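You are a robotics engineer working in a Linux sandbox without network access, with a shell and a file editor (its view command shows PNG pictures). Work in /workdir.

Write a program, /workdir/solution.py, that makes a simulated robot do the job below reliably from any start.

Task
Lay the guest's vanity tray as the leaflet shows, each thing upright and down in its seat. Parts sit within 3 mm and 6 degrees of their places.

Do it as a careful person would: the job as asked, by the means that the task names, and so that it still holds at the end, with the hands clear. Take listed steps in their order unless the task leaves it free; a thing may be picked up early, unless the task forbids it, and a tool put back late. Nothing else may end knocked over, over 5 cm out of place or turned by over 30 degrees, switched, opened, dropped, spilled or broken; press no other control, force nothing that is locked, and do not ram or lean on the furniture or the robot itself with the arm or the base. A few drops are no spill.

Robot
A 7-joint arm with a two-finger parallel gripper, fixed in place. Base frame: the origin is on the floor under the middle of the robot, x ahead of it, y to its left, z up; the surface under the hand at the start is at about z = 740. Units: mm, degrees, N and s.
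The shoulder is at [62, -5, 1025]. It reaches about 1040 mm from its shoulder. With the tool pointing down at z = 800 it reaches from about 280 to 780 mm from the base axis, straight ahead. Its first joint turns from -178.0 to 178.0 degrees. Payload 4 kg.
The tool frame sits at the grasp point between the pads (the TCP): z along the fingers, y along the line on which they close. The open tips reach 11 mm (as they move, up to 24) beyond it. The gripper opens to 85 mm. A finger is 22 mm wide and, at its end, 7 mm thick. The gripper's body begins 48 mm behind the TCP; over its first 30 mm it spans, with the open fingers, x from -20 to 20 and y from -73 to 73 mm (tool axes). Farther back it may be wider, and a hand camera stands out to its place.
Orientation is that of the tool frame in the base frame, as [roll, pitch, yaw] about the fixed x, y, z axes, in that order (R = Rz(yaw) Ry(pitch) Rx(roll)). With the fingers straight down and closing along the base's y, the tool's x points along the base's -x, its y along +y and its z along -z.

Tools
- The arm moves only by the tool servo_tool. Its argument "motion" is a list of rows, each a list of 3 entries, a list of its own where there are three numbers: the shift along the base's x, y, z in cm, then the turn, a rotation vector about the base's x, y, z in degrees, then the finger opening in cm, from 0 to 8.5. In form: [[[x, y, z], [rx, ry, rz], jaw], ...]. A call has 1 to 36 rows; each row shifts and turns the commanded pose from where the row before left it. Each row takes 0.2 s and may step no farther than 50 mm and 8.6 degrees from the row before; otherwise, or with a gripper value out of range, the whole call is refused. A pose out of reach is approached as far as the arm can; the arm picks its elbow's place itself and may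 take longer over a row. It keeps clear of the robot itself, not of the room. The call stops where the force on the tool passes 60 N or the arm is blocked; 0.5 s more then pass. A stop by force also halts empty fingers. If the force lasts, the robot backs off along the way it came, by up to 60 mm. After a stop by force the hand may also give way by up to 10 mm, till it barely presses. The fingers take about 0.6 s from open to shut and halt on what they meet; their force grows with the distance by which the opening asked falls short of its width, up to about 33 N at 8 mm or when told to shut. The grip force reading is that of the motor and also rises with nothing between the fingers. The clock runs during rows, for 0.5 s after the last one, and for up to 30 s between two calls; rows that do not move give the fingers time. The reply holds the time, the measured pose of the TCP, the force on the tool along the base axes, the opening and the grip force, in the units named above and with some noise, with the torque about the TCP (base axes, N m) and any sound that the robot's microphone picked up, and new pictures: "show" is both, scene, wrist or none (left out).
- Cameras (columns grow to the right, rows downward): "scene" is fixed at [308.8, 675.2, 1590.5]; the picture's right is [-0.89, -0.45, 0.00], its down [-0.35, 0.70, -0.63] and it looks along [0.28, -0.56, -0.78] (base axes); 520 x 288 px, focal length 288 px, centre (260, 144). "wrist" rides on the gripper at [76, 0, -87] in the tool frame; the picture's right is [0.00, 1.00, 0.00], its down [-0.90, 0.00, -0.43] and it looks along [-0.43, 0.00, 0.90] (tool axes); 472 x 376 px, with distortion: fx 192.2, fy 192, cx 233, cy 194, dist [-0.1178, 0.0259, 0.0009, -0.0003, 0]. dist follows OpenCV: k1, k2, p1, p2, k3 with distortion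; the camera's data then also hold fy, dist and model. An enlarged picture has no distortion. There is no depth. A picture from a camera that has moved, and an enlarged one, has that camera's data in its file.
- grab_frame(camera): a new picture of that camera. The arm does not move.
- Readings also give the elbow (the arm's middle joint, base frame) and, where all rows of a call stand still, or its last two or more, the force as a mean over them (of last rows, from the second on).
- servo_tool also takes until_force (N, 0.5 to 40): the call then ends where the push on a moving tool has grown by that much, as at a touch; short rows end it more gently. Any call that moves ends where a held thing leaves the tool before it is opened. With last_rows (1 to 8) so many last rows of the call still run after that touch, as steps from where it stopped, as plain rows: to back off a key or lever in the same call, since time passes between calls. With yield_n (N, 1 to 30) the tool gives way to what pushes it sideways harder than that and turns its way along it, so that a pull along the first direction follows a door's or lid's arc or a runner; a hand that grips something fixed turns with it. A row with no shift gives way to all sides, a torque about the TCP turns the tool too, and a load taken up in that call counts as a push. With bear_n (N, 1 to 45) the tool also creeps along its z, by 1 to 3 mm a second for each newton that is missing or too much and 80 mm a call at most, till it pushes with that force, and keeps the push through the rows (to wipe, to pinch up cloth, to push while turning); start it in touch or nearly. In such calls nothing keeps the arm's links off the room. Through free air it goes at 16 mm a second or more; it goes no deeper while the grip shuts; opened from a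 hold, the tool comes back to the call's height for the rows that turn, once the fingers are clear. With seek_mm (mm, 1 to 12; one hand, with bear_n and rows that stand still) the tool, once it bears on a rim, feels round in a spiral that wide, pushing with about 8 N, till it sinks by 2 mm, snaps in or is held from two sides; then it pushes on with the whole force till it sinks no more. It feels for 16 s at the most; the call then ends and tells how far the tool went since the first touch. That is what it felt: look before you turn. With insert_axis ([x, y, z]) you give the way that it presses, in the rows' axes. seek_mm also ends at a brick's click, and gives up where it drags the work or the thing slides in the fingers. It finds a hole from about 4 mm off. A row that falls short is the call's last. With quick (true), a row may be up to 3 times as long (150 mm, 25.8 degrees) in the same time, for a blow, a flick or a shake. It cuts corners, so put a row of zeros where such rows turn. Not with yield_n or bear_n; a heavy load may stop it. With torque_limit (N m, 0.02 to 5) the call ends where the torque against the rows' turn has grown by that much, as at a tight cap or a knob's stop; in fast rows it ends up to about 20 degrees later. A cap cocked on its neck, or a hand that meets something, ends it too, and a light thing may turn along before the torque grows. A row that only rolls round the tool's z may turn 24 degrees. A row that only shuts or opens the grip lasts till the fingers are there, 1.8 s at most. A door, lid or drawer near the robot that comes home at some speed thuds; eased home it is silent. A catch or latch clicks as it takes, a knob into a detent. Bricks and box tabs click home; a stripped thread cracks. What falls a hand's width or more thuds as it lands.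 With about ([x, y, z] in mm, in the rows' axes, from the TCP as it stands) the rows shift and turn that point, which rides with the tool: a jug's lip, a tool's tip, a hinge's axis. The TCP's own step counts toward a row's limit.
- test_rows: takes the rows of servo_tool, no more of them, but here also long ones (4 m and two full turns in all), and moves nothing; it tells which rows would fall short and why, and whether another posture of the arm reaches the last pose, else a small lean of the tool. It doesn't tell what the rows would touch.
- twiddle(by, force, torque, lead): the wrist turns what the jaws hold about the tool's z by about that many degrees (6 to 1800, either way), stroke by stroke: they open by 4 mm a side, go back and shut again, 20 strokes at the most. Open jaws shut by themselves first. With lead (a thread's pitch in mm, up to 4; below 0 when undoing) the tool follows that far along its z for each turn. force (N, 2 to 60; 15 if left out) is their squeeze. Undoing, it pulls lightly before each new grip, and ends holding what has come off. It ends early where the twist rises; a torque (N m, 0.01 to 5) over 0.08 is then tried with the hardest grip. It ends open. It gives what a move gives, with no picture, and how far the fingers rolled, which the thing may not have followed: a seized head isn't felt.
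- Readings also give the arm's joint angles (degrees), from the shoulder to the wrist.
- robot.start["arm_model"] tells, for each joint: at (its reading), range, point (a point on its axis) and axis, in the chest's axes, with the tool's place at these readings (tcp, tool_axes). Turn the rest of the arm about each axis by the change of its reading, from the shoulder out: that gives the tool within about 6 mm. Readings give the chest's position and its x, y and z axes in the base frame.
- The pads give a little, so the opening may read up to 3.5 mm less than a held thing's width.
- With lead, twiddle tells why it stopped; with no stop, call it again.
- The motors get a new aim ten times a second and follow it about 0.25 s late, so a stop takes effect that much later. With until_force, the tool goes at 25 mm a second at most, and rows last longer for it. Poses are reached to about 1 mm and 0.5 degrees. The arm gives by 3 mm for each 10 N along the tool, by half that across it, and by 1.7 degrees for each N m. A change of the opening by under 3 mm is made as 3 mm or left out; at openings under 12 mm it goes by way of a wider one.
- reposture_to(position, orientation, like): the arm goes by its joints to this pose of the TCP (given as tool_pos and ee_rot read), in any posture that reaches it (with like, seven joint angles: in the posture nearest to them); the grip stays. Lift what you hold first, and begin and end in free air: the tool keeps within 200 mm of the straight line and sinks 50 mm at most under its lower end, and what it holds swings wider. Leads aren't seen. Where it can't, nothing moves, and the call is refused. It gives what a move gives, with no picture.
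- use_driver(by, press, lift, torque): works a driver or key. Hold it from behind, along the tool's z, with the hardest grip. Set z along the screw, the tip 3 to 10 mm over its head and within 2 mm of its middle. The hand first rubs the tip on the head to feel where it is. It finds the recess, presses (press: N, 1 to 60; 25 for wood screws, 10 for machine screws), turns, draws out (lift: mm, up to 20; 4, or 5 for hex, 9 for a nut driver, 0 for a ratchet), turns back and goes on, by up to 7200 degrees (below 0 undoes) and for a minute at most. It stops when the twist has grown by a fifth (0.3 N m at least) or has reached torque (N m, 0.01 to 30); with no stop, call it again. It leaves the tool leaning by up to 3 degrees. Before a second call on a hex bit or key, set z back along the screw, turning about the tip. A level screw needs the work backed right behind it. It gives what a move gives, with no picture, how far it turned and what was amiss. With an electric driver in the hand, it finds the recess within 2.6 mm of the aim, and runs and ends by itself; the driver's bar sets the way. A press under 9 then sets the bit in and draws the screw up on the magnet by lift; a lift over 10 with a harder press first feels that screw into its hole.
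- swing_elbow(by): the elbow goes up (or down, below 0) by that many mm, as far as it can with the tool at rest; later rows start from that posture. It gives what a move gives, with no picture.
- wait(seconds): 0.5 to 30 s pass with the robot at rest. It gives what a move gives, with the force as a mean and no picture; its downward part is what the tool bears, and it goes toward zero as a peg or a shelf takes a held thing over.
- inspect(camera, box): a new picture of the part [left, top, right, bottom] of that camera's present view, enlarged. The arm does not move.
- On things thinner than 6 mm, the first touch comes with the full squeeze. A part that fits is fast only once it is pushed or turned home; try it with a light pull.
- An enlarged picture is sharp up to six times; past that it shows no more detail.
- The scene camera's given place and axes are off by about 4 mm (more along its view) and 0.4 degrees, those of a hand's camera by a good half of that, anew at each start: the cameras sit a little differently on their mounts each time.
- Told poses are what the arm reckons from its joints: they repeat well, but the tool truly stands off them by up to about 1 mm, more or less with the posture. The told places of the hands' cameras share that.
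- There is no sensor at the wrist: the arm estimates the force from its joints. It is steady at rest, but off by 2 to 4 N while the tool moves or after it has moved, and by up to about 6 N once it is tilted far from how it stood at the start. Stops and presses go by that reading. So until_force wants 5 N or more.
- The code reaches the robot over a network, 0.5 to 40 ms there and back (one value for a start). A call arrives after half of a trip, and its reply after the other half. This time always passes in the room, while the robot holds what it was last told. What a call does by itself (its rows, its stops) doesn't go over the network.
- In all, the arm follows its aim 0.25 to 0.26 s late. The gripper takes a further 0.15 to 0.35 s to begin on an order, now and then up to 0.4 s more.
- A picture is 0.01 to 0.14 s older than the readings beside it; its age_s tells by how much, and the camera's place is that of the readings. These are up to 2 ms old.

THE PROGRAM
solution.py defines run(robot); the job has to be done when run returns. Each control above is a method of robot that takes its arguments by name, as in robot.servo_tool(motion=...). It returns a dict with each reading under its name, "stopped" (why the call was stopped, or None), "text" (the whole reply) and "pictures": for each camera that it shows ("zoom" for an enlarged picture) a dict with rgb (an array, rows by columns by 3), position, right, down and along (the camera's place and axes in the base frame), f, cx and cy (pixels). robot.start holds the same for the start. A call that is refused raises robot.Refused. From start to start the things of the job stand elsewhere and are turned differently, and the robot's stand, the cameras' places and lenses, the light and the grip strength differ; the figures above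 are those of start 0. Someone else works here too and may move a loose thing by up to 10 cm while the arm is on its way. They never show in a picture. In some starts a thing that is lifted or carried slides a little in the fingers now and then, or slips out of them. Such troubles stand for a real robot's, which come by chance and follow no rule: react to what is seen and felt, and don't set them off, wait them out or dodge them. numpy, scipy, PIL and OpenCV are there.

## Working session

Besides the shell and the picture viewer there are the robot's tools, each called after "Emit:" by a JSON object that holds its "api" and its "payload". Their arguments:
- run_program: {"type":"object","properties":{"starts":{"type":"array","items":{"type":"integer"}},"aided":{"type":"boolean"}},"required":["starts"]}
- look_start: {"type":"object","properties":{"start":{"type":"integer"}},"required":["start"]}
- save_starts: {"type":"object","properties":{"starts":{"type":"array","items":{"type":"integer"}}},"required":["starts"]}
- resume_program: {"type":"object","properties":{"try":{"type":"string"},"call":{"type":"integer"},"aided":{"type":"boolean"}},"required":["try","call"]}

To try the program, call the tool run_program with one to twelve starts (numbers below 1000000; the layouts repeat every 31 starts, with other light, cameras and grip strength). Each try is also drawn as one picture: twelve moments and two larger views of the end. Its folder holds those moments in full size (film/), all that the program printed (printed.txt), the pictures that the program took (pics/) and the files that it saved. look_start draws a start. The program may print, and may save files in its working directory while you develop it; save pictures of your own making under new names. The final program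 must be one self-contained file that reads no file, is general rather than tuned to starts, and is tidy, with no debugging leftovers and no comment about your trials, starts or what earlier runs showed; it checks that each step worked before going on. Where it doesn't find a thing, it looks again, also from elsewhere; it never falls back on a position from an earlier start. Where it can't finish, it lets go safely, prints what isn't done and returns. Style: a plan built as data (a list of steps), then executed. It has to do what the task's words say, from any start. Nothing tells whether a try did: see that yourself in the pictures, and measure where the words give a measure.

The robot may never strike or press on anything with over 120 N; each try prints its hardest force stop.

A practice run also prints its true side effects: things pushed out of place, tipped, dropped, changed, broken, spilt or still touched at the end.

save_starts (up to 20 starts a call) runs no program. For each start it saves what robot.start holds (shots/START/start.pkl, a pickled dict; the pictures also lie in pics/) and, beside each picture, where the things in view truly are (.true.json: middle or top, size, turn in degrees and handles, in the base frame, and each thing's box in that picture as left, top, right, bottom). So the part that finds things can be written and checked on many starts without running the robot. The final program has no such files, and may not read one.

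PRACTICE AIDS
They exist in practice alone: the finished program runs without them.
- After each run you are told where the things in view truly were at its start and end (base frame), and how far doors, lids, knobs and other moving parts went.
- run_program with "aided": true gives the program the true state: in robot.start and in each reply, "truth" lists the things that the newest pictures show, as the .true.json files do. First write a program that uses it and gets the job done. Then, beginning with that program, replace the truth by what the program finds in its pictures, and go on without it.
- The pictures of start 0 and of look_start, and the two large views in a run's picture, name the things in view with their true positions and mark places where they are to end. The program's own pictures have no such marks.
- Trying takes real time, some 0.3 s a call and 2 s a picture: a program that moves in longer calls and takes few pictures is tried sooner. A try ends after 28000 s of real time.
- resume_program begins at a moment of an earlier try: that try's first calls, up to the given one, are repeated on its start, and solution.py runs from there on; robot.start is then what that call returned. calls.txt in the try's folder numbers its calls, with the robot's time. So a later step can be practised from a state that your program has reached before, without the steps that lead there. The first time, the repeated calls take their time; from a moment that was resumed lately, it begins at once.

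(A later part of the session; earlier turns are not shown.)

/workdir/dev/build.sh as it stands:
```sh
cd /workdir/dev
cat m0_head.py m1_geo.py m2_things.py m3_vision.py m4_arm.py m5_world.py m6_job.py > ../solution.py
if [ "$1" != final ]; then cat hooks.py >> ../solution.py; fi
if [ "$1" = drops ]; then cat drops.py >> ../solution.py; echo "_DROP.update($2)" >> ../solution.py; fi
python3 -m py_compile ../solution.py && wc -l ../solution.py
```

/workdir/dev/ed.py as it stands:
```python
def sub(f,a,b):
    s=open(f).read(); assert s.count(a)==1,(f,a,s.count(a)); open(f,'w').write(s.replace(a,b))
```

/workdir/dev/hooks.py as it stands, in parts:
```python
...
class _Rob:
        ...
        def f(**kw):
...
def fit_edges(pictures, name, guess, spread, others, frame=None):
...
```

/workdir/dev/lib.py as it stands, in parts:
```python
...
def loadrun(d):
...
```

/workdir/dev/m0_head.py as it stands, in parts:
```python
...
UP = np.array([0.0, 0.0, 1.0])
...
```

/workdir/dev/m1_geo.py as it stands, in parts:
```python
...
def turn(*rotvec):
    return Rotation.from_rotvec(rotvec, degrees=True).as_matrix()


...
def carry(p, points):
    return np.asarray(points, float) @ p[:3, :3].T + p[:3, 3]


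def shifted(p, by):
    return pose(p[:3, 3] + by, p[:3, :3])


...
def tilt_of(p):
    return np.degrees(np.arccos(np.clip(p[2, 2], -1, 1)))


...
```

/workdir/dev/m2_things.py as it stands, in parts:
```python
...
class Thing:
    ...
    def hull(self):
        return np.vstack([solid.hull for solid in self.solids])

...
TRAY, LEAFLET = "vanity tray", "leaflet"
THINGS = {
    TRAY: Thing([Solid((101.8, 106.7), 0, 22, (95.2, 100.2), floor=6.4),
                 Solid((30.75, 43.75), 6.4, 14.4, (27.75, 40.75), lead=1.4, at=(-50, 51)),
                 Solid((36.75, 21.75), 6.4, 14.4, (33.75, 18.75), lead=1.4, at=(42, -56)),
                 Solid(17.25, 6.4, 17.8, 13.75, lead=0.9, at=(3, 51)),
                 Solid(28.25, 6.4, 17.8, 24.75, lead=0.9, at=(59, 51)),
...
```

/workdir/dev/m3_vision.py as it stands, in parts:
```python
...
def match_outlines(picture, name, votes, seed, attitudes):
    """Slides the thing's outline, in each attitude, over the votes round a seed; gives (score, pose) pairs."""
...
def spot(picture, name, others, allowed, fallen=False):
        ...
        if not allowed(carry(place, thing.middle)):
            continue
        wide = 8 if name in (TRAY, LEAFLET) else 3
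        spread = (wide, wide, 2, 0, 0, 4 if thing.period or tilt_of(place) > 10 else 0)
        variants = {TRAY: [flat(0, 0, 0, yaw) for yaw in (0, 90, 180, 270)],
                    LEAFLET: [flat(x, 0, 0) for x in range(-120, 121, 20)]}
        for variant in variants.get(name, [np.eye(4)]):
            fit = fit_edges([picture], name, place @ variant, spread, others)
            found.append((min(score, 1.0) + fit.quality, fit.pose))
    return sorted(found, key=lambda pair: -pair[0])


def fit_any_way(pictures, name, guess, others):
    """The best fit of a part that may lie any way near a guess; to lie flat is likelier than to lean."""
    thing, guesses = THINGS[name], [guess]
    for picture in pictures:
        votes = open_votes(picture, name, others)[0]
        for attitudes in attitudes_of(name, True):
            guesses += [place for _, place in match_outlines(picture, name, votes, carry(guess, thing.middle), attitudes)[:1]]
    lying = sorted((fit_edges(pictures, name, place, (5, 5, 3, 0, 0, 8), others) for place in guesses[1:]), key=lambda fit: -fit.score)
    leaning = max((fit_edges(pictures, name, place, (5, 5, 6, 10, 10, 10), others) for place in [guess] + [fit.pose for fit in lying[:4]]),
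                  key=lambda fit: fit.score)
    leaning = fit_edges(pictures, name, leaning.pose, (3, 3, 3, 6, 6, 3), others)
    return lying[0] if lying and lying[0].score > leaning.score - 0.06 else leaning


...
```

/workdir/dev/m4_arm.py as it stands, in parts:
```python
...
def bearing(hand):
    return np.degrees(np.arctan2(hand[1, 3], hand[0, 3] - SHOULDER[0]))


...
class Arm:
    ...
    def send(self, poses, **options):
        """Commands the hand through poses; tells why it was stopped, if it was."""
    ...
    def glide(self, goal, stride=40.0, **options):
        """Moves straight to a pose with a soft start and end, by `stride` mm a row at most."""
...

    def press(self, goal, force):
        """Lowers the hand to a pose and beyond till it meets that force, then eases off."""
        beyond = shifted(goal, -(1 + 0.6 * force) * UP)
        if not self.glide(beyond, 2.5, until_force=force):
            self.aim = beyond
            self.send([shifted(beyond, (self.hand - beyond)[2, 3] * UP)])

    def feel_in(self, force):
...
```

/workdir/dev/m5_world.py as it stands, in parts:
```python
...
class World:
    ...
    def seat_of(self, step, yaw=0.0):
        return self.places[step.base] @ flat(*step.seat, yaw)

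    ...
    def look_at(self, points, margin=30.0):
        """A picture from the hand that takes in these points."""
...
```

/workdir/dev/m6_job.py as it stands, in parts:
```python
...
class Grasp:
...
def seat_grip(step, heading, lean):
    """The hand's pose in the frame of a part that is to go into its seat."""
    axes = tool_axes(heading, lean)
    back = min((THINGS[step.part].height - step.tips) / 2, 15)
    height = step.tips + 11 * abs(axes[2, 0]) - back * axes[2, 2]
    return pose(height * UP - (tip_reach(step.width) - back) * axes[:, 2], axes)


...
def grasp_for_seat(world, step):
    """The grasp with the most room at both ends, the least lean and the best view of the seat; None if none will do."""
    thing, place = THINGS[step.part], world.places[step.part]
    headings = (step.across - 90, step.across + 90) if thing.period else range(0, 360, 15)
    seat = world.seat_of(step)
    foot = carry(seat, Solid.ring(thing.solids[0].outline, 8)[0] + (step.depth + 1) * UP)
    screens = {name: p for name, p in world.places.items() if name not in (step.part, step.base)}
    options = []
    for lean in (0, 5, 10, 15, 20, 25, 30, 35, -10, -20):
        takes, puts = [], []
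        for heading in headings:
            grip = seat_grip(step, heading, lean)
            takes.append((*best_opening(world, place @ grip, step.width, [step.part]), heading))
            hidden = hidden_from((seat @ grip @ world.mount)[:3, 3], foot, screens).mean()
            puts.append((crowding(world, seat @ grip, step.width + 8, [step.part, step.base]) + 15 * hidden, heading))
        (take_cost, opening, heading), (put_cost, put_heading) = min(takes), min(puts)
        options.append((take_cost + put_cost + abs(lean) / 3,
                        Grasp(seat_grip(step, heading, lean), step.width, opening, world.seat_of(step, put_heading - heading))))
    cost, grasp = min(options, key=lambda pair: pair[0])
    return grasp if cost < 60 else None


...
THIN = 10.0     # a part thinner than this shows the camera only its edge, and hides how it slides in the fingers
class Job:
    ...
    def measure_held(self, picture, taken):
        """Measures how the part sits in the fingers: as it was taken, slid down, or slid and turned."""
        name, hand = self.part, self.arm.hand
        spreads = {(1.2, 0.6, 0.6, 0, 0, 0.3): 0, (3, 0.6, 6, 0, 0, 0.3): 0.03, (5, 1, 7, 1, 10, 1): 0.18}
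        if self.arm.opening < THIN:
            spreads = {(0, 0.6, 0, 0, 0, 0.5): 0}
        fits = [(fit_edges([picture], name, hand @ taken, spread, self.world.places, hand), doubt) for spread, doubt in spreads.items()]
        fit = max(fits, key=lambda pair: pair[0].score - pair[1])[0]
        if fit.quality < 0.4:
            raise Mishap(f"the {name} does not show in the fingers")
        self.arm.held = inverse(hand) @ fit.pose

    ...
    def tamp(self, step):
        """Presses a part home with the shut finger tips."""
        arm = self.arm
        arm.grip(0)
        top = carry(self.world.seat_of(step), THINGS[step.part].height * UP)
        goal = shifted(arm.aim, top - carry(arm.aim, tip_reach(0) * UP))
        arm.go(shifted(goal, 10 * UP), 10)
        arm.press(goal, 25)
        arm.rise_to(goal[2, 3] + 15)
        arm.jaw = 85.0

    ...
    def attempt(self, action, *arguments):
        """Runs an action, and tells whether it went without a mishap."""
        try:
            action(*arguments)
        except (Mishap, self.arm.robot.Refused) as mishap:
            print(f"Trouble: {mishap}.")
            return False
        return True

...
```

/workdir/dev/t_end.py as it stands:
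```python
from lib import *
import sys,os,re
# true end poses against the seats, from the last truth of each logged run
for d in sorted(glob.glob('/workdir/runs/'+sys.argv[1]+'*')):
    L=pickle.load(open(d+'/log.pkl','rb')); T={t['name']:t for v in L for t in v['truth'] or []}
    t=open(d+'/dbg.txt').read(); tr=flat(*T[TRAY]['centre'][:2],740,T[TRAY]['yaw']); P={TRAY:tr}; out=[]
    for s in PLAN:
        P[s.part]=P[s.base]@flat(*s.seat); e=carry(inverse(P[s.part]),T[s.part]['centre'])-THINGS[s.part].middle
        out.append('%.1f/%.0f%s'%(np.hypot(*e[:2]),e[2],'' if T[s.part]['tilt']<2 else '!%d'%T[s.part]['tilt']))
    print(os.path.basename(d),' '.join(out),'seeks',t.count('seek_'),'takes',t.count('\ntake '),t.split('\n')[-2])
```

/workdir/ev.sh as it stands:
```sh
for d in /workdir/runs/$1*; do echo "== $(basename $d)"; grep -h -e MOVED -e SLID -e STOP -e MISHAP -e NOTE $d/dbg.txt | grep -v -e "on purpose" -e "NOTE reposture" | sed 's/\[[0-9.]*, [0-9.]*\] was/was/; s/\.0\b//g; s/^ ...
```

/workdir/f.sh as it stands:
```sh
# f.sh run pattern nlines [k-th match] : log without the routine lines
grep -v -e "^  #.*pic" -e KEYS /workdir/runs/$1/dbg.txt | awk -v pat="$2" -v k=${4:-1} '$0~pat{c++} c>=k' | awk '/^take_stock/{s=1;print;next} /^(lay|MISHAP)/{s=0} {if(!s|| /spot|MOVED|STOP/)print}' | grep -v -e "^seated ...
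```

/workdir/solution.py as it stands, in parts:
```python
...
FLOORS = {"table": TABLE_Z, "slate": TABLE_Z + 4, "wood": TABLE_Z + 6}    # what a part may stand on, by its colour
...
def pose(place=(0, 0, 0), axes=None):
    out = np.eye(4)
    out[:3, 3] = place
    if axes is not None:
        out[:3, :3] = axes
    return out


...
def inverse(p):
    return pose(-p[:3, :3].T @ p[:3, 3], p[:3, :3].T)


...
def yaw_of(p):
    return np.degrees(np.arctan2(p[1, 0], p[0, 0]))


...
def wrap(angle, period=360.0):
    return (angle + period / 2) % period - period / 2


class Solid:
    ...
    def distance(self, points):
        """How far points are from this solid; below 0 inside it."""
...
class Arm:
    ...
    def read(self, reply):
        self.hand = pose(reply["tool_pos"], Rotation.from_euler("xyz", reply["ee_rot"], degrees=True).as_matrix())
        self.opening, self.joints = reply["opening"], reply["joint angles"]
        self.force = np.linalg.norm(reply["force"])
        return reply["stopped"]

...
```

```bash
cd /workdir/dev; python3 - <<'E'
from ed import sub
sub('m4_arm.py','''    def press(self, goal, force):
        """Lowers the hand to a pose and beyond till it meets that force, then eases off."""
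        beyond = shifted(goal, -(1 + 0.6 * force) * UP)
        if not self.glide(beyond, 2.5, until_force=force):
            self.aim = beyond
            self.send([shifted(beyond, (self.hand - beyond)[2, 3] * UP)])
''','''    def press(self, goal, force, inward=0.0):
        """Lowers the hand to a pose and beyond till it meets that force, then eases off.

        Under a heavy load the arm gives outward; `inward` makes up for that.
        """
        beyond = shifted(goal, turn(0, 0, bearing(goal)) @ [-inward, 0, -1 - 0.6 * force])
        if not self.glide(beyond, 2.5, until_force=force):
            self.aim = beyond
            self.send([shifted(goal, (self.hand - goal)[2, 3] * UP)])
''')
sub('m6_job.py','''        arm.press(goal, 25)
''','''        arm.glide(shifted(goal, 2 * UP), 4, until_force=10)
        arm.press(shifted(goal, -3 * UP), 40, inward=4)
''')
E
cat > t_held.py <<'E'
from lib import *
import sys
# in-hand fits against the truth, for variants of the search
V={'old':{((1.2,.6,.6,0,0,.3),0):0,((3,.6,6,0,0,.3),0):.03,((5,1,7,1,10,1),0):.18},
   'sag':{((1.2,.6,.6,0,0,.3),0):0,((3,.6,5,0,0,.3),4):.03,((4,1,6,1,6,1),8):.15}}
res={k:[] for k in V}
for d in sorted(sum([glob.glob('/workdir/runs/'+a+'*') for a in sys.argv[1:]],[])):
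    L=loadrun(d.split('/')[-1])
    for i,v in enumerate(L):
        n=v['part']; f=[f for f in v['fits'] if f[0]==n and f[6] is not None and f[4][0]==1.2]
        if not f or n not in v['T']: continue
        t=v['T'][n]; g=f[0][3]; slid=np.linalg.norm(carry(g,THINGS[n].middle)-t['centre'])
        if slid<3.5 and i%4: continue
        row=[]
        for k,S in V.items():
            fs=[(fit_edges([v['P']],n,shifted(g,-sag*UP),sp,f[0][5],v['hand']),db) for (sp,sag),db in S.items()]
            b=max(fs,key=lambda p:p[0].score-p[1])[0]; e=carry(b.pose,THINGS[n].middle)-t['centre']
            res[k].append((slid,np.hypot(*e[:2]),abs(e[2]),b.quality,abs(tilt_of(b.pose)-t['tilt']))); row.append('%s %.1f/%.1f q%.2f t%.0f'%(k,np.hypot(*e[:2]),e[2],b.quality,tilt_of(b.pose)))
        if max(max(r[-1][1]*1.5,r[-1][2]) for r in res.values())>4 or min(r[-1][3] for r in res.values())<.45: print(d[14:],i,n,'slid %.1f tilt %d'%(slid,t['tilt']),*row)
for k,r in res.items():
    r=np.array(r)
    for m in (r[:,0]<3.5,r[:,0]>=3.5): print(k,m.sum(),'xy %.2f z %.2f tilt %.2f'%tuple(np.sqrt((r[m][:,[1,2,4]]**2).mean(0))))
E
python3 t_held.py 019 020 021 022 023
```

```text
020_start35 32 lotion miniature slid 1.3 tilt 2 old 2.8/0.5 q0.60 t0 sag 2.8/0.5 q0.60 t0
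022_start43 42 lotion miniature slid 13.4 tilt 6 old 2.0/9.6 q0.38 t0 sag 2.4/-2.0 q0.64 t5
old 105 xy 1.15 z 0.46 tilt 0.35
old 22 xy 1.00 z 2.54 tilt 2.81
sag 105 xy 1.15 z 0.47 tilt 0.35
sag 22 xy 1.05 z 1.56 tilt 2.54
```

```bash
cd /workdir/dev; python3 - <<'E'
from ed import sub
sub('m6_job.py','''        spreads = {(1.2, 0.6, 0.6, 0, 0, 0.3): 0, (3, 0.6, 6, 0, 0, 0.3): 0.03, (5, 1, 7, 1, 10, 1): 0.18}
        if self.arm.opening < THIN:
            spreads = {(0, 0.6, 0, 0, 0, 0.5): 0}
        fits = [(fit_edges([picture], name, hand @ taken, spread, self.world.places, hand), doubt) for spread, doubt in spreads.items()]
''','''        guesses = [(0, (1.2, 0.6, 0.6, 0, 0, 0.3), 0), (4, (3, 0.6, 5, 0, 0, 0.3), 0.03), (8, (4, 1, 6, 1, 6, 1), 0.15)]
        if self.arm.opening < THIN:
            guesses = [(0, (0, 0.6, 0, 0, 0, 0.5), 0)]
        fits = [(fit_edges([picture], name, shifted(hand @ taken, -slid * UP), spread, self.world.places, hand), doubt)
                for slid, spread, doubt in guesses]
''')
E
bash build.sh
```

```text
1682 ../solution.py
```

Emit:
{"api": "run_program", "payload": {"starts": [46,62,63,64,65,66,67,68,69,70,71,72], "aided": true}}

```text
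start 46: the program ran to its end; ended at 395 s after 243 calls; force stops 0; side effects: none; picture: runs/024_start46/film.png
truly, at the start (base frame, mm): vanity tray middle [695.0, 97.0, 751.0], turned -74.0 degrees; divider strip middle [645.0, 340.0, 762.0], turned 161.0 degrees; soap rest middle [618.0, 444.0, 756.0], turned -109.0 degrees; guest soap middle [731.0, 405.0, 760.0], turned -109.0 degrees; lotion miniature middle [690.0, -137.0, 785.0], turned -81.0 degrees; cotton jar middle [789.0, -216.0, 780.0], turned -81.0 degrees; jar stopper middle [700.0, -231.0, 759.0], turned -81.0 degrees; pumice stone middle [622.0, -185.0, 758.0], turned -81.0 degrees; rinsing cup middle [774.0, -124.0, 786.0], turned -81.0 degrees; jar parts tray middle [707.0, -182.0, 746.0], turned -81.0 degrees
truly, at the end (base frame, mm): vanity tray middle [696.0, 97.0, 751.0], turned -74.0 degrees; divider strip middle [690.0, 94.0, 764.0], turned 106.0 degrees; soap rest middle [731.0, 160.0, 758.0], turned -74.0 degrees; guest soap middle [731.0, 161.0, 766.0], turned -74.0 degrees; lotion miniature middle [747.0, 109.0, 787.0], turned -51.0 degrees; cotton jar middle [761.0, 55.0, 782.0], turned -83.0 degrees; jar stopper middle [762.0, 55.0, 825.0], turned -66.0 degrees; pumice stone middle [655.0, 41.0, 760.0], turned -74.0 degrees; rinsing cup middle [628.0, 129.0, 788.0], turned -50.0 degrees; soap parts tray middle [663.0, 392.0, 748.0], turned -109.0 degrees
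Trouble: the part slipped out of the fingers.
The tray is laid.

start 62: the program ran to its end; ended at 382 s after 215 calls; force stops 0; side effects: none; picture: runs/024_start62/film.png
truly, at the start (base frame, mm): vanity tray middle [605.0, 93.0, 751.0], turned -94.0 degrees; divider strip middle [574.0, 299.0, 762.0], turned 172.0 degrees; soap rest middle [526.0, 396.0, 756.0], turned -98.0 degrees; guest soap middle [645.0, 380.0, 760.0], turned -98.0 degrees; lotion miniature middle [583.0, -189.0, 785.0], turned -93.0 degrees; cotton jar middle [664.0, -287.0, 780.0], turned -93.0 degrees; jar stopper middle [574.0, -282.0, 759.0], turned -93.0 degrees; pumice stone middle [507.0, -222.0, 758.0], turned -93.0 degrees; rinsing cup middle [668.0, -193.0, 786.0], turned -93.0 degrees; soap parts tray middle [581.0, 353.0, 748.0], turned -98.0 degrees
truly, at the end (base frame, mm): vanity tray middle [607.0, 94.0, 751.0], turned -94.0 degrees; divider strip middle [600.0, 96.0, 764.0], turned -94.0 degrees; soap rest middle [662.0, 141.0, 758.0], turned -94.0 degrees; guest soap middle [662.0, 141.0, 766.0], turned -94.0 degrees; lotion miniature middle [658.0, 88.0, 787.0], turned -82.0 degrees; cotton jar middle [654.0, 33.0, 782.0], turned -5.0 degrees; jar stopper middle [655.0, 33.0, 825.0], turned -67.0 degrees; pumice stone middle [548.0, 57.0, 760.0], turned 86.0 degrees; rinsing cup middle [555.0, 149.0, 788.0], turned -66.0 degrees; jar parts tray middle [591.0, -236.0, 746.0], turned -93.0 degrees; soap parts tray middle [581.0, 353.0, 748.0], turned -98.0 degrees
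The tray is laid.

start 63: the program ran to its end; ended at 357 s after 217 calls; force stops 0; side effects: none; picture: runs/024_start63/film.png
truly, at the start (base frame, mm): vanity tray middle [609.0, 213.0, 751.0], turned -89.0 degrees; divider strip middle [555.0, 433.0, 762.0], turned 170.0 degrees; soap rest middle [512.0, 532.0, 756.0], turned -100.0 degrees; guest soap middle [630.0, 511.0, 760.0], turned -100.0 degrees; lotion miniature middle [594.0, -26.0, 785.0], turned -79.0 degrees; cotton jar middle [696.0, -102.0, 780.0], turned -79.0 degrees; jar stopper middle [607.0, -119.0, 759.0], turned -79.0 degrees; pumice stone middle [528.0, -77.0, 758.0], turned -79.0 degrees; rinsing cup middle [677.0, -10.0, 786.0], turned -79.0 degrees; soap parts tray middle [565.0, 487.0, 748.0], turned -100.0 degrees
truly, at the end (base frame, mm): vanity tray middle [609.0, 214.0, 751.0], turned -89.0 degrees; divider strip middle [603.0, 213.0, 764.0], turned -89.0 degrees; soap rest middle [660.0, 265.0, 758.0], turned -89.0 degrees; guest soap middle [660.0, 265.0, 766.0], turned -89.0 degrees; lotion miniature middle [661.0, 211.0, 787.0], turned -78.0 degrees; cotton jar middle [661.0, 155.0, 782.0], turned -2.0 degrees; jar stopper middle [662.0, 155.0, 825.0], turned -48.0 degrees; pumice stone middle [554.0, 171.0, 760.0], turned 91.0 degrees; rinsing cup middle [553.0, 262.0, 788.0], turned -47.0 degrees; soap parts tray middle [565.0, 487.0, 748.0], turned -100.0 degrees; jar parts tray middle [613.0, -70.0, 746.0], turned -79.0 degrees
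The tray is laid.

start 64: the program ran to its end; ended at 361 s after 206 calls; force stops 0; side effects: none; picture: runs/024_start64/film.png
truly, at the start (base frame, mm): vanity tray middle [544.0, 154.0, 751.0], turned -98.0 degrees; divider strip middle [525.0, 378.0, 762.0], turned 171.0 degrees; soap rest middle [480.0, 476.0, 756.0], turned -99.0 degrees; guest soap middle [598.0, 457.0, 760.0], turned -99.0 degrees; lotion miniature middle [552.0, -126.0, 785.0], turned -90.0 degrees; cotton jar middle [637.0, -219.0, 780.0], turned -90.0 degrees; jar stopper middle [547.0, -220.0, 759.0], turned -90.0 degrees; pumice stone middle [477.0, -163.0, 758.0], turned -90.0 degrees; rinsing cup middle [637.0, -125.0, 786.0], turned -90.0 degrees; jar parts tray middle [562.0, -173.0, 746.0], turned -90.0 degrees
truly, at the end (base frame, mm): vanity tray middle [545.0, 155.0, 751.0], turned -98.0 degrees; divider strip middle [538.0, 157.0, 764.0], turned -98.0 degrees; soap rest middle [602.0, 198.0, 758.0], turned -98.0 degrees; guest soap middle [602.0, 197.0, 766.0], turned -98.0 degrees; lotion miniature middle [596.0, 145.0, 787.0], turned -38.0 degrees; cotton jar middle [587.0, 90.0, 782.0], turned -8.0 degrees; jar stopper middle [588.0, 90.0, 825.0], turned -53.0 degrees; pumice stone middle [484.0, 122.0, 760.0], turned 82.0 degrees; rinsing cup middle [497.0, 212.0, 788.0], turned -53.0 degrees; jar parts tray middle [562.0, -173.0, 746.0], turned -90.0 degrees; soap parts tray middle [533.0, 432.0, 748.0], turned -99.0 degrees
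The tray is laid.

start 65: the program ran to its end; ended at 343 s after 198 calls; force stops 0; side effects: none; picture: runs/024_start65/film.png
truly, at the start (base frame, mm): vanity tray middle [639.0, 122.0, 751.0], turned -85.0 degrees; divider strip middle [615.0, 350.0, 762.0], turned 178.0 degrees; soap rest middle [558.0, 442.0, 756.0], turned -92.0 degrees; guest soap middle [678.0, 438.0, 760.0], turned -92.0 degrees; lotion miniature middle [675.0, -145.0, 785.0], turned -84.0 degrees; cotton jar middle [769.0, -230.0, 780.0], turned -84.0 degrees; jar stopper middle [679.0, -239.0, 759.0], turned -84.0 degrees; pumice stone middle [604.0, -189.0, 758.0], turned -84.0 degrees; rinsing cup middle [760.0, -136.0, 786.0], turned -84.0 degrees; jar parts tray middle [690.0, -190.0, 746.0], turned -84.0 degrees
truly, at the end (base frame, mm): vanity tray middle [640.0, 122.0, 751.0], turned -85.0 degrees; divider strip middle [633.0, 122.0, 764.0], turned -85.0 degrees; soap rest middle [687.0, 176.0, 758.0], turned -85.0 degrees; guest soap middle [688.0, 176.0, 766.0], turned -85.0 degrees; lotion miniature middle [692.0, 122.0, 787.0], turned -65.0 degrees; cotton jar middle [697.0, 67.0, 782.0], turned 9.0 degrees; jar stopper middle [697.0, 67.0, 825.0], turned -65.0 degrees; pumice stone middle [588.0, 74.0, 760.0], turned 95.0 degrees; rinsing cup middle [580.0, 167.0, 788.0], turned -50.0 degrees; soap parts tray middle [617.0, 405.0, 748.0], turned -92.0 degrees
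The tray is laid.

start 66: the program ran to its end; ended at 323 s after 194 calls; force stops 0; side effects: none; picture: runs/024_start66/film.png
truly, at the start (base frame, mm): vanity tray middle [608.0, 17.0, 751.0], turned -91.0 degrees; divider strip middle [602.0, 231.0, 762.0], turned -159.0 degrees; soap rest middle [514.0, 293.0, 756.0], turned -69.0 degrees; guest soap middle [626.0, 336.0, 760.0], turned -69.0 degrees; lotion miniature middle [608.0, -210.0, 785.0], turned -92.0 degrees; cotton jar middle [689.0, -308.0, 780.0], turned -92.0 degrees; jar stopper middle [599.0, -304.0, 759.0], turned -92.0 degrees; pumice stone middle [532.0, -244.0, 758.0], turned -92.0 degrees; rinsing cup middle [693.0, -214.0, 786.0], turned -92.0 degrees; jar parts tray middle [616.0, -258.0, 746.0], turned -92.0 degrees
truly, at the end (base frame, mm): vanity tray middle [608.0, 17.0, 751.0], turned -91.0 degrees; divider strip middle [602.0, 17.0, 764.0], turned -91.0 degrees; soap rest middle [661.0, 67.0, 758.0], turned -91.0 degrees; guest soap middle [661.0, 67.0, 766.0], turned -91.0 degrees; lotion miniature middle [660.0, 13.0, 787.0], turned -78.0 degrees; cotton jar middle [659.0, -43.0, 782.0], turned -93.0 degrees; jar stopper middle [659.0, -43.0, 825.0], turned -64.0 degrees; pumice stone middle [551.0, -25.0, 760.0], turned -91.0 degrees; rinsing cup middle [554.0, 68.0, 788.0], turned -63.0 degrees; soap parts tray middle [582.0, 282.0, 748.0], turned -69.0 degrees; jar parts tray middle [616.0, -258.0, 746.0], turned -92.0 degrees
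The tray is laid.

start 67: the program ran to its end; ended at 386 s after 228 calls; force stops 0; side effects: none; picture: runs/024_start67/film.png
truly, at the start (base frame, mm): vanity tray middle [605.0, 103.0, 751.0], turned -74.0 degrees; divider strip middle [573.0, 298.0, 762.0], turned 178.0 degrees; soap rest middle [517.0, 390.0, 756.0], turned -92.0 degrees; guest soap middle [637.0, 386.0, 760.0], turned -92.0 degrees; lotion miniature middle [569.0, -168.0, 785.0], turned -79.0 degrees; cotton jar middle [671.0, -244.0, 780.0], turned -79.0 degrees; jar stopper middle [583.0, -262.0, 759.0], turned -79.0 degrees; pumice stone middle [503.0, -219.0, 758.0], turned -79.0 degrees; rinsing cup middle [653.0, -152.0, 786.0], turned -79.0 degrees; soap parts tray middle [575.0, 353.0, 748.0], turned -92.0 degrees
truly, at the end (base frame, mm): vanity tray middle [607.0, 104.0, 751.0], turned -74.0 degrees; divider strip middle [601.0, 102.0, 764.0], turned 106.0 degrees; soap rest middle [643.0, 166.0, 758.0], turned -74.0 degrees; guest soap middle [643.0, 167.0, 766.0], turned -74.0 degrees; lotion miniature middle [658.0, 115.0, 787.0], turned -51.0 degrees; cotton jar middle [673.0, 61.0, 782.0], turned -78.0 degrees; jar stopper middle [672.0, 61.0, 825.0], turned -48.0 degrees; pumice stone middle [565.0, 48.0, 760.0], turned -74.0 degrees; rinsing cup middle [539.0, 137.0, 788.0], turned -48.0 degrees; jar parts tray middle [588.0, -213.0, 746.0], turned -79.0 degrees; soap parts tray middle [575.0, 353.0, 748.0], turned -92.0 degrees
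Trouble: the part slipped out of the fingers.
The tray is laid.

start 68: the program ran to its end; ended at 326 s after 195 calls; force stops 0; side effects: none; picture: runs/024_start68/film.png
truly, at the start (base frame, mm): vanity tray middle [591.0, 73.0, 751.0], turned -73.0 degrees; divider strip middle [561.0, 288.0, 762.0], turned -173.0 degrees; soap rest middle [490.0, 369.0, 756.0], turned -83.0 degrees; guest soap middle [609.0, 385.0, 760.0], turned -83.0 degrees; lotion miniature middle [592.0, -165.0, 785.0], turned -101.0 degrees; cotton jar middle [659.0, -273.0, 780.0], turned -101.0 degrees; jar stopper middle [570.0, -256.0, 759.0], turned -101.0 degrees; pumice stone middle [512.0, -188.0, 758.0], turned -101.0 degrees; rinsing cup middle [676.0, -181.0, 786.0], turned -101.0 degrees; jar parts tray middle [594.0, -213.0, 746.0], turned -101.0 degrees
truly, at the end (base frame, mm): vanity tray middle [591.0, 73.0, 751.0], turned -73.0 degrees; divider strip middle [585.0, 70.0, 764.0], turned 107.0 degrees; soap rest middle [626.0, 136.0, 758.0], turned -73.0 degrees; guest soap middle [626.0, 136.0, 766.0], turned -73.0 degrees; lotion miniature middle [642.0, 85.0, 787.0], turned -69.0 degrees; cotton jar middle [658.0, 31.0, 782.0], turned -85.0 degrees; jar stopper middle [658.0, 31.0, 825.0], turned -69.0 degrees; pumice stone middle [550.0, 17.0, 760.0], turned -73.0 degrees; rinsing cup middle [523.0, 104.0, 788.0], turned -69.0 degrees; soap parts tray middle [554.0, 342.0, 748.0], turned -83.0 degrees; jar parts tray middle [594.0, -213.0, 746.0], turned -101.0 degrees
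The tray is laid.

start 69: the program ran to its end; ended at 398 s after 238 calls; force stops 0; side effects: none; picture: runs/024_start69/film.png
truly, at the start (base frame, mm): vanity tray middle [585.0, 190.0, 751.0], turned -92.0 degrees; divider strip middle [588.0, 374.0, 762.0], turned -177.0 degrees; soap rest middle [524.0, 460.0, 756.0], turned -87.0 degrees; guest soap middle [644.0, 466.0, 760.0], turned -87.0 degrees; lotion miniature middle [593.0, -29.0, 785.0], turned -87.0 degrees; cotton jar middle [684.0, -117.0, 780.0], turned -87.0 degrees; jar stopper middle [594.0, -123.0, 759.0], turned -87.0 degrees; pumice stone middle [521.0, -70.0, 758.0], turned -87.0 degrees; rinsing cup middle [678.0, -24.0, 786.0], turned -87.0 degrees; jar parts tray middle [606.0, -75.0, 746.0], turned -87.0 degrees
truly, at the end (base frame, mm): vanity tray middle [586.0, 191.0, 751.0], turned -92.0 degrees; divider strip middle [578.0, 192.0, 764.0], turned -92.0 degrees; soap rest middle [638.0, 239.0, 758.0], turned -92.0 degrees; guest soap middle [638.0, 238.0, 766.0], turned -92.0 degrees; lotion miniature middle [637.0, 185.0, 787.0], turned -88.0 degrees; cotton jar middle [634.0, 131.0, 782.0], turned 3.0 degrees; jar stopper middle [635.0, 131.0, 825.0], turned -59.0 degrees; pumice stone middle [528.0, 152.0, 760.0], turned 88.0 degrees; rinsing cup middle [532.0, 243.0, 788.0], turned -56.0 degrees; soap parts tray middle [586.0, 428.0, 748.0], turned -87.0 degrees; jar parts tray middle [606.0, -75.0, 746.0], turned -87.0 degrees
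Trouble: the part slipped out of the fingers.
The tray is laid.

start 70: the program ran to its end; ended at 434 s after 251 calls; force stops 0; side effects: none; picture: runs/024_start70/film.png
truly, at the start (base frame, mm): vanity tray middle [561.0, 165.0, 751.0], turned -97.0 degrees; divider strip middle [472.0, 384.0, 762.0], turned 161.0 degrees; soap rest middle [444.0, 489.0, 756.0], turned -109.0 degrees; guest soap middle [557.0, 450.0, 760.0], turned -109.0 degrees; lotion miniature middle [528.0, -84.0, 785.0], turned -70.0 degrees; cotton jar middle [639.0, -144.0, 780.0], turned -70.0 degrees; jar stopper middle [555.0, -174.0, 759.0], turned -70.0 degrees; pumice stone middle [470.0, -144.0, 758.0], turned -70.0 degrees; rinsing cup middle [608.0, -56.0, 786.0], turned -70.0 degrees; soap parts tray middle [489.0, 436.0, 748.0], turned -109.0 degrees
truly, at the end (base frame, mm): vanity tray middle [561.0, 166.0, 751.0], turned -97.0 degrees; divider strip middle [555.0, 167.0, 764.0], turned -97.0 degrees; soap rest middle [619.0, 209.0, 758.0], turned -97.0 degrees; guest soap middle [618.0, 210.0, 766.0], turned -97.0 degrees; lotion miniature middle [613.0, 157.0, 787.0], turned -20.0 degrees; cotton jar middle [606.0, 102.0, 782.0], turned -15.0 degrees; jar stopper middle [606.0, 102.0, 825.0], turned -47.0 degrees; pumice stone middle [501.0, 131.0, 760.0], turned 83.0 degrees; rinsing cup middle [512.0, 222.0, 788.0], turned -48.0 degrees; jar parts tray middle [553.0, -125.0, 746.0], turned -70.0 degrees; soap parts tray middle [489.0, 436.0, 748.0], turned -109.0 degrees
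Trouble: the part slipped out of the fingers.
Trouble: the part slipped out of the fingers.
The tray is laid.

start 71: the program ran to its end; ended at 358 s after 214 calls; force stops 0; side effects: none; picture: runs/024_start71/film.png
truly, at the start (base frame, mm): vanity tray middle [608.0, 221.0, 751.0], turned -99.0 degrees; divider strip middle [578.0, 463.0, 762.0], turned -174.0 degrees; soap rest middle [509.0, 547.0, 756.0], turned -84.0 degrees; guest soap middle [629.0, 559.0, 760.0], turned -84.0 degrees; lotion miniature middle [611.0, -5.0, 785.0], turned -106.0 degrees; cotton jar middle [668.0, -118.0, 780.0], turned -106.0 degrees; jar stopper middle [581.0, -94.0, 759.0], turned -106.0 degrees; pumice stone middle [529.0, -21.0, 758.0], turned -106.0 degrees; rinsing cup middle [693.0, -28.0, 786.0], turned -106.0 degrees; jar parts tray middle [608.0, -53.0, 746.0], turned -106.0 degrees
truly, at the end (base frame, mm): vanity tray middle [608.0, 221.0, 751.0], turned -99.0 degrees; divider strip middle [601.0, 223.0, 764.0], turned -99.0 degrees; soap rest middle [666.0, 262.0, 758.0], turned -99.0 degrees; guest soap middle [666.0, 262.0, 766.0], turned -99.0 degrees; lotion miniature middle [658.0, 210.0, 787.0], turned -69.0 degrees; cotton jar middle [649.0, 155.0, 782.0], turned -84.0 degrees; jar stopper middle [649.0, 156.0, 825.0], turned -69.0 degrees; pumice stone middle [546.0, 189.0, 760.0], turned -99.0 degrees; rinsing cup middle [561.0, 279.0, 788.0], turned -69.0 degrees; jar parts tray middle [608.0, -53.0, 746.0], turned -106.0 degrees; soap parts tray middle [573.0, 518.0, 748.0], turned -84.0 degrees
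The tray is laid.

start 72: the program ran to its end; ended at 393 s after 236 calls; force stops 0; side effects: none; picture: runs/024_start72/film.png
truly, at the start (base frame, mm): vanity tray middle [610.0, 129.0, 751.0], turned -92.0 degrees; divider strip middle [569.0, 333.0, 762.0], turned 170.0 degrees; soap rest middle [524.0, 431.0, 756.0], turned -100.0 degrees; guest soap middle [643.0, 411.0, 760.0], turned -100.0 degrees; lotion miniature middle [585.0, -92.0, 785.0], turned -99.0 degrees; cotton jar middle [654.0, -198.0, 780.0], turned -99.0 degrees; jar stopper middle [565.0, -184.0, 759.0], turned -99.0 degrees; pumice stone middle [505.0, -117.0, 758.0], turned -99.0 degrees; rinsing cup middle [669.0, -106.0, 786.0], turned -99.0 degrees; jar parts tray middle [588.0, -140.0, 746.0], turned -99.0 degrees
truly, at the end (base frame, mm): vanity tray middle [611.0, 130.0, 751.0], turned -92.0 degrees; divider strip middle [604.0, 131.0, 764.0], turned -92.0 degrees; soap rest middle [664.0, 178.0, 758.0], turned -92.0 degrees; guest soap middle [665.0, 179.0, 766.0], turned -93.0 degrees; lotion miniature middle [663.0, 126.0, 787.0], turned -86.0 degrees; cotton jar middle [660.0, 70.0, 782.0], turned -11.0 degrees; jar stopper middle [660.0, 70.0, 825.0], turned -72.0 degrees; pumice stone middle [553.0, 91.0, 760.0], turned 88.0 degrees; rinsing cup middle [557.0, 183.0, 788.0], turned -71.0 degrees; jar parts tray middle [588.0, -140.0, 746.0], turned -99.0 degrees; soap parts tray middle [578.0, 387.0, 748.0], turned -100.0 degrees
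Trouble: the part slipped out of the fingers.
The tray is laid.
```

```bash
cd /workdir; bash ev.sh 024 20 | grep -v -e SLID -e "left the tool" -e "^MISHAP put the part slip" | cut -c1-90; cd dev; python3 t_end.py 024 | cut -c10-; cd ..; grep -h "until=40" runs/024*/dbg.txt | sed 's/.*F //; s/J[-0-9,]*//' | tr '\n' ';'
```

```text
== 024_start46
NOTE seated false soap rest
== 024_start62
NOTE lean 0 opening 72.8 target [655, -75, 740] yaw 22.8 tilt 0
NOTE approach false jar stopper
== 024_start63
NOTE centred
== 024_start64
NOTE approach false divider strip
== 024_start65
== 024_start66
== 024_start67
NOTE seated false pumice stone
== 024_start68
== 024_start69
NOTE seated false cotton jar
== 024_start70
NOTE seated false guest soap
NOTE seated false cotton jar
== 024_start71
NOTE centred
== 024_start72
NOTE seated false divider strip
MOVED guest soap [587, 435, 760] yaw -100 tilt 0 was [643, 411, 760]
MOVED guest soap [573, 441, 760] yaw -100 tilt 0 was [587, 435, 760]
NOTE approach false guest soap
46 1.3/0 0.9/0 1.9/0 1.4/0 0.7/0 1.0/0 1.3/0 0.7/-0 seeks 0 takes 9 END cpu 47.7
62 1.5/0 0.9/0 0.9/0 0.6/0 1.4/0 1.9/0 1.0/0 1.3/-0 seeks 0 takes 8 END cpu 57.7
63 1.3/0 0.9/0 0.9/0 1.3/0 0.9/0 1.3/0 0.3/0 1.3/-0 seeks 0 takes 8 END cpu 37.0
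64 1.0/0 0.7/0 0.6/0 0.9/0 0.6/0 0.9/0 0.9/0 0.6/-0 seeks 0 takes 8 END cpu 36.4
65 0.6/0 0.6/0 1.6/0 1.7/0 1.2/0 1.2/0 1.3/0 0.2/-0 seeks 0 takes 8 END cpu 35.0
66 1.0/0 1.4/0 1.4/0 1.1/0 1.0/0 1.0/0 1.0/0 1.1/-0 seeks 0 takes 8 END cpu 35.0
67 0.7/0 0.8/0 1.2/0 1.2/0 0.8/0 0.4/0 0.3/0 0.5/-0 seeks 0 takes 9 END cpu 45.2
68 1.2/0 0.9/0 0.9/0 1.4/0 1.1/0 1.1/0 0.6/0 0.5/-0 seeks 0 takes 8 END cpu 35.2
69 1.3/0 0.7/0 1.4/0 1.2/0 1.2/0 0.7/0 1.2/0 0.2/-0 seeks 0 takes 9 END cpu 47.9
70 1.0/0 1.4/0 0.7/0 1.8/0 1.8/0 1.8/0 0.7/0 0.7/-0 seeks 0 takes 10 END cpu 53.0
71 0.9/0 0.5/0 0.5/0 0.1/0 0.3/0 1.3/0 0.7/0 0.5/-0 seeks 0 takes 8 END cpu 36.2
72 0.8/0 0.3/0 1.5/0 1.4/0 0.7/0 0.7/0 1.2/0 1.1/-0 seeks 0 takes 9 END cpu 43.2
[-3.1, 0.1, 30.1] op 0.0   ;[-7.1, 0.5, 42.4] op 0.0   ;[-4.5, -2.1, 35.4] op 0.0   ;[-1.3, 0.4, 3.3] op 0.0  stopped in row 15 ;[-7.8, -1.7, 35.6] op 0.0   ;[-0.3, 1.1, 3.1] op 0.0  stopped in row 15 ;[-7.0, -1.5, 37.4] op 0.0   ;[-7.0, -0.3, 38.5] op 0.0   ;[-1.9, -1.5, 3.2] op 0.0  stopped in row 15 ;[-1.2, 2.4, 3.7] op 0.0  stopped in row 15 ;[-4.4, 0.4, 36.7] op 0.0   ;[-4.4, -1.4, 38.3] op 0.0   ;
```

```bash
cd /workdir; bash f.sh 024_start62 "^lay jar stopper" 36 1 130 | grep -v "(5, 5, 3, 0"; grep -h -B3 -A3 "stopped in row 15" runs/024_start64/dbg.txt | cut -c1-130 | head -8
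```

```text
lay jar stopper
move_aside jar stopper
grasp_for_table jar stopper
   NOTE lean 0 opening 72.8 target [655.0, -75.0, 740.0] yaw 22.8 tilt 0.0
approach jar stopper
  #124 t=228 11 [573.0, -280.7, 905.1] [179.9, 0.0, -30.0] F [0.0, 2.6, 2.2] op 73.3 J-25,43,5,67,-4,68,1  
      fit jar stopper (5, 5, 0, 0, 0, 0) q=0.80/0.45 [574.3, -281.9, 748.1] yaw 0.0 tilt 0.0 by [1.5, -1.0, 0.0]
  #126 t=229 4 [574.5, -282.1, 800.5] [179.9, 0.0, -30.1] F [1.0, 0.9, 2.0] op 73.3 J-26,51,5,73,-5,55,2  
      fit jar stopper (5, 5, 0, 0, 0, 0) q=0.42/0.29 [572.2, -280.5, 748.1] yaw 0.0 tilt 0.0 by [-2.1, 1.3, 0.0]
      spot jar stopper 1.63 [572.7, -280.8, 742.9] yaw 0.0 tilt 0.0
      fit jar stopper (3, 3, 0, 0, 0, 0) q=0.82/0.53 [573.2, -281.0, 744.0] yaw 0.0 tilt 0.0 by [0.5, -0.2, 0.0]
   NOTE approach false jar stopper
trace jar stopper
  #129 t=232 7 [574.1, -281.8, 905.9] [179.9, 0.0, -30.0] F [0.7, -0.2, 2.3] op 73.3 J-25,43,5,67,-4,69,1  
  #130 t=237 19 [542.2, -297.2, 905.2] [-179.8, 0.2, -153.9] F [2.2, 0.8, 2.3] op 73.3 J-13,44,35,73,-25,70,-103  
  #132 t=240 13 [583.5, -314.9, 904.9] [-179.9, -0.1, -73.7] F [0.9, 2.0, 1.8] op 72.7 J-23,47,16,60,-12,73,-34  
  #134 t=243 15 [607.0, -270.4, 904.9] [179.9, 0.1, 16.1] F [0.1, -0.6, 2.4] op 73.3 J-28,47,-3,59,3,72,40  
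  #136 t=246 13 [568.7, -246.6, 905.7] [179.7, 0.1, 96.1] F [-1.0, 0.2, 2.0] op 73.3 J-38,43,-23,72,17,67,110  
      fit jar stopper (3, 3, 3, 6, 6, 3) q=0.84/0.51 [572.8, -281.5, 743.9] yaw -0.4 tilt 1.2 by [-0.0, -0.0, -0.0]
grasp_for_seat jar stopper
   -> lean 0 opening 40 target [652.5, 33.1, 810.0] yaw 26.1 tilt 0.0
approach jar stopper
  #138 t=257 19 [573.8, -281.8, 905.2] [-179.8, 0.1, -30.1] F [2.0, -0.9, 1.9] op 40.0 J-25,44,7,67,-5,69,2  
      fit jar stopper (5, 5, 0, 0, 0, 0) q=0.78/0.49 [573.3, -281.0, 744.0] yaw -0.3 tilt 0.0 by [0.1, 0.6, 0.0]
  #31 pic 11
      fit divider strip (0, 0.6, 0, 0, 0, 0.5) q=0.92/0.55 [536.5, 155.8, 771.7] yaw -97.7 tilt 0.4 by [-0.1, 0.0, -0.0]
      fit vanity tray (2, 2, 0, 0, 0, 0.7) q=0.84/0.55 [544.2, 154.3, 740.0] yaw -98.2 tilt 0.0 by [0.2, -0.1, 0.0]
  #32 t=73 15 until=8 [537.0, 155.5, 780.2] [179.8, 0.2, 82.1] F [0.7, 2.1, 2.8] op 5.9 J0,49,-31,93,33,46,36 stopped in row 15 
      TRUTH divider strip [537.0, 157.0, 764.0] yaw -98.0 tilt 0 [746.0, 782.0] was [536.0, 156.0, 790.0]
let_go
  #33 t=74 1 [537.0, 155.5, 780.1] [179.8, 0.2, 82.1] F [1.2, 1.9, 2.0] op 16.0 J0,49,-31,93,33,46,36  
--
```

```bash
cd /workdir/dev; python3 - <<'E'
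from ed import sub
sub('m3_vision.py','''            found.append((min(score, 1.0) + fit.quality, fit.pose))
''','''            sink = 0 if fallen else max(fit.pose[2, 3] - FLOORS["slate"], 0)
            found.append((min(score, 1.0) + fit.quality, shifted(fit.pose, -sink * UP)))
''')
sub('m6_job.py','''        except (Mishap, self.arm.robot.Refused) as mishap:''','''        except (Mishap, self.arm.robot.Refused, LookupError, ValueError, cv2.error) as mishap:''')
E
bash build.sh final; python3 -m pyflakes ../solution.py 2>&1 | head; awk 'length>124{print FILENAME":"FNR": "$0}' m*.py
```

```text
1597 ../solution.py
python3.13: No module named pyflakes
m2_things.py:18:         return np.vstack([share * solid.hull + (1 - share) * solid.hull.mean(0) for solid in self.solids for share in (0.5, 0.85)])
m2_things.py:61:     "soap rest": Thing([Solid((27.1, 40.1), 0, 23.5, (23.7, 37.3), floor=3)], {"teal": 1, "pale": 0, "paper": 0.3, "slate": -0.5},
m2_things.py:66:     "cotton jar": Thing([Solid(23.9, 0, 71.7, 20.5, floor=6, lead=1)], {"teal": 1, "yellow": -0.2, "black": 0}, 0, ((90, 0, 0),)),
m2_things.py:70:     "rinsing cup": Thing([Solid(28, 0, 84.6, 24.5, floor=6, lead=1)], {"pale": 1, "paper": 1, "black": 0}, 0, ((90, 0, 0),)),
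m3_vision.py:195:                 points, pixels, normals = (a[np.linspace(0, len(a) - 1, 260).astype(int)] for a in (points, pixels, normals))
m3_vision.py:269:     spans = {(0, 0, 0): 90 if name == TRAY else max(thing.period, 1), **dict.fromkeys(thing.ways if fallen else (), thing.period or 360)}
m3_vision.py:270:     return [[turn(0, 0, yaw) @ turn(*way) for yaw in range(0, span, 5 if thing.radius > 80 else 12)] for way, span in spans.items()]
m3_vision.py:303:         score, place = (match_outlines(picture, name, votes, carry(place, thing.middle), [place[:3, :3]]) or [(score, place)])[0]
m3_vision.py:323:             guesses += [place for _, place in match_outlines(picture, name, votes, carry(guess, thing.middle), attitudes)[:1]]
m3_vision.py:324:     lying = sorted((fit_edges(pictures, name, place, (5, 5, 3, 0, 0, 8), others) for place in guesses[1:]), key=lambda fit: -fit.score)
m3_vision.py:325:     leaning = max((fit_edges(pictures, name, place, (5, 5, 6, 10, 10, 10), others) for place in [guess] + [fit.pose for fit in lying[:4]]),
m3_vision.py:350:         ground = np.stack(np.meshgrid(np.arange(250, 850, 5), np.arange(-650, 800, 5), [FLOORS[colour]], indexing="ij"), -1)[:, :, 0]
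m5_world.py:66:             gaps[other] = min(solid.distance(carry(inverse(self.places[other]), hull)).min() for solid in THINGS[other].solids)
m5_world.py:240:         fits = [fit_edges([picture], TRAY, self.places[TRAY], (3, 3, 0.7, 0.15, 0.15, 1), self.places) for picture in pictures]
m5_world.py:275:         if np.hypot(x, y) > 2.6 or z > 2.2 or tilt_of(off) > 5 or (thing.period and abs(wrap(yaw_of(off), thing.period)) > 5):
m6_job.py:52:                         Grasp(seat_grip(step, heading, lean), step.width, opening, world.seat_of(step, put_heading - heading))))
m6_job.py:81:     """Grips on a part from all sides: for each side, the width, the cost of each tilt at release, and the grips by depth."""
m6_job.py:270:         picture = world.look_at(np.vstack([carry(arm.hand @ arm.held, thing.hull), carry(world.seat_of(step), thing.hull)]), 40)
```

```bash
cd /workdir/dev; python3 - <<'E'
from ed import sub
f='m2_things.py'
sub(f,'''        return np.vstack([share * solid.hull + (1 - share) * solid.hull.mean(0) for solid in self.solids for share in (0.5, 0.85)])''','''        return np.vstack([share * solid.hull + (1 - share) * solid.hull.mean(0)
                          for solid in self.solids for share in (0.5, 0.85)])''')
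sub(f,'''floor=3)], {"teal": 1, "pale": 0, "paper": 0.3, "slate": -0.5},
                       180, ((90, 0, 0), (0, 90, 0))),''','''floor=3)],
                       {"teal": 1, "pale": 0, "paper": 0.3, "slate": -0.5}, 180, ((90, 0, 0), (0, 90, 0))),''')
sub(f,'''lead=1)], {"teal": 1, "yellow": -0.2, "black": 0}, 0,''','''lead=1)],
                        {"teal": 1, "yellow": -0.2, "black": 0}, 0,''')
sub(f,'''lead=1)], {"pale": 1, "paper": 1, "black": 0}, 0,''','''lead=1)],
                         {"pale": 1, "paper": 1, "black": 0}, 0,''')
f='m3_vision.py'
sub(f,'''                points, pixels, normals = (a[np.linspace(0, len(a) - 1, 260).astype(int)] for a in (points, pixels, normals))
''','''                some = np.linspace(0, len(points) - 1, 260).astype(int)
                points, pixels, normals = points[some], pixels[some], normals[some]
''')
sub(f,'''    spans = {(0, 0, 0): 90 if name == TRAY else max(thing.period, 1), **dict.fromkeys(thing.ways if fallen else (), thing.period or 360)}
    return [[turn(0, 0, yaw) @ turn(*way) for yaw in range(0, span, 5 if thing.radius > 80 else 12)] for way, span in spans.items()]
''','''    spans = {(0, 0, 0): 90 if name == TRAY else max(thing.period, 1)}
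    if fallen:
        spans.update(dict.fromkeys(thing.ways, thing.period or 360))
    pitch = 5 if thing.radius > 80 else 12
    return [[turn(0, 0, yaw) @ turn(*way) for yaw in range(0, span, pitch)] for way, span in spans.items()]
''')
sub(f,'''        score, place = (match_outlines(picture, name, votes, carry(place, thing.middle), [place[:3, :3]]) or [(score, place)])[0]
''','''        closer = match_outlines(picture, name, votes, carry(place, thing.middle), [place[:3, :3]])
        score, place = closer[0] if closer else (score, place)
''')
sub(f,'''    thing, guesses = THINGS[name], [guess]
''','''    def fitted(places, spread):
        return sorted((fit_edges(pictures, name, place, spread, others) for place in places), key=lambda fit: -fit.score)

    middle, guesses = carry(guess, THINGS[name].middle), []
''')
sub(f,'''            guesses += [place for _, place in match_outlines(picture, name, votes, carry(guess, thing.middle), attitudes)[:1]]
    lying = sorted((fit_edges(pictures, name, place, (5, 5, 3, 0, 0, 8), others) for place in guesses[1:]), key=lambda fit: -fit.score)
    leaning = max((fit_edges(pictures, name, place, (5, 5, 6, 10, 10, 10), others) for place in [guess] + [fit.pose for fit in lying[:4]]),
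                  key=lambda fit: fit.score)
''','''            guesses += [place for _, place in match_outlines(picture, name, votes, middle, attitudes)[:1]]
    lying = fitted(guesses, (5, 5, 3, 0, 0, 8))
    leaning = fitted([guess] + [fit.pose for fit in lying[:4]], (5, 5, 6, 10, 10, 10))[0]
''')
sub(f,'''        ground = np.stack(np.meshgrid(np.arange(250, 850, 5), np.arange(-650, 800, 5), [FLOORS[colour]], indexing="ij"), -1)[:, :, 0]
''','''        xs, ys = np.mgrid[250:850:5, -650:800:5]
        ground = np.stack([xs, ys, np.full(xs.shape, FLOORS[colour])], -1)
''')
f='m5_world.py'
sub(f,'''            gaps[other] = min(solid.distance(carry(inverse(self.places[other]), hull)).min() for solid in THINGS[other].solids)
''','''            local = carry(inverse(self.places[other]), hull)
            gaps[other] = min(solid.distance(local).min() for solid in THINGS[other].solids)
''')
sub(f,'''        fits = [fit_edges([picture], TRAY, self.places[TRAY], (3, 3, 0.7, 0.15, 0.15, 1), self.places) for picture in pictures]
''','''        spread = (3, 3, 0.7, 0.15, 0.15, 1)
        fits = [fit_edges([picture], TRAY, self.places[TRAY], spread, self.places) for picture in pictures]
''')
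sub(f,'''        if np.hypot(x, y) > 2.6 or z > 2.2 or tilt_of(off) > 5 or (thing.period and abs(wrap(yaw_of(off), thing.period)) > 5):
''','''        turned = abs(wrap(yaw_of(off), thing.period)) if thing.period else 0
        if np.hypot(x, y) > 2.6 or z > 2.2 or max(tilt_of(off), turned) > 5:
''')
f='m6_job.py'
sub(f,'''        options.append((take_cost + put_cost + abs(lean) / 3,
                        Grasp(seat_grip(step, heading, lean), step.width, opening, world.seat_of(step, put_heading - heading))))
''','''        grasp = Grasp(seat_grip(step, heading, lean), step.width, opening, world.seat_of(step, put_heading - heading))
        options.append((take_cost + put_cost + abs(lean) / 3, grasp))
''')
sub(f,'''"""Grips on a part from all sides: for each side, the width, the cost of each tilt at release, and the grips by depth."""''','''"""Grips on a part from all sides: for each, the width, the cost of each tilt at release, and the grips by depth."""''')
sub(f,'''        picture = world.look_at(np.vstack([carry(arm.hand @ arm.held, thing.hull), carry(world.seat_of(step), thing.hull)]), 40)
''','''        both = [carry(place, thing.hull) for place in (arm.hand @ arm.held, world.seat_of(step))]
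        picture = world.look_at(np.vstack(both), 40)
''')
E
bash build.sh final; python3 - <<'E'
import ast,re,collections
s=open('/workdir/solution.py').read(); t=ast.parse(s)
words=collections.Counter(re.findall(r'[A-Za-z_]\w*',s))
for n in ast.walk(t):
    if isinstance(n,(ast.FunctionDef,ast.ClassDef)) and words[n.name]<2: print('unused',n.name)
    if isinstance(n,ast.FunctionDef):
        st={x.id for x in ast.walk(n) if isinstance(x,ast.Name) and isinstance(x.ctx,ast.Store)}|{a.arg for a in n.args.args}; ld={x.id for x in ast.walk(n) if isinstance(x,ast.Name) and isinstance(x.ctx,ast.Load)}
        if st-ld-{'_','self'}: print(n.name,st-ld-{'_','self'})
    if isinstance(n,ast.Attribute) and isinstance(n.ctx,ast.Store) and words[n.attr]<2: print('attr',n.attr)
print([w for w in words if w.isupper() and words[w]<2])
E
grep -n -i -e "start" -e trial -e debug ../solution.py | grep -e '#' -e '"""' | cut -c1-140; bash build.sh
```

```text
1612 ../solution.py
['N', 'TCP', 'CV_32F', 'WARP_INVERSE_MAP', 'MORPH_CLOSE', 'DIST_L2', 'MORPH_OPEN']
836:        """Moves straight to a pose with a soft start and end, by `stride` mm a row at most."""
1698 ../solution.py
```

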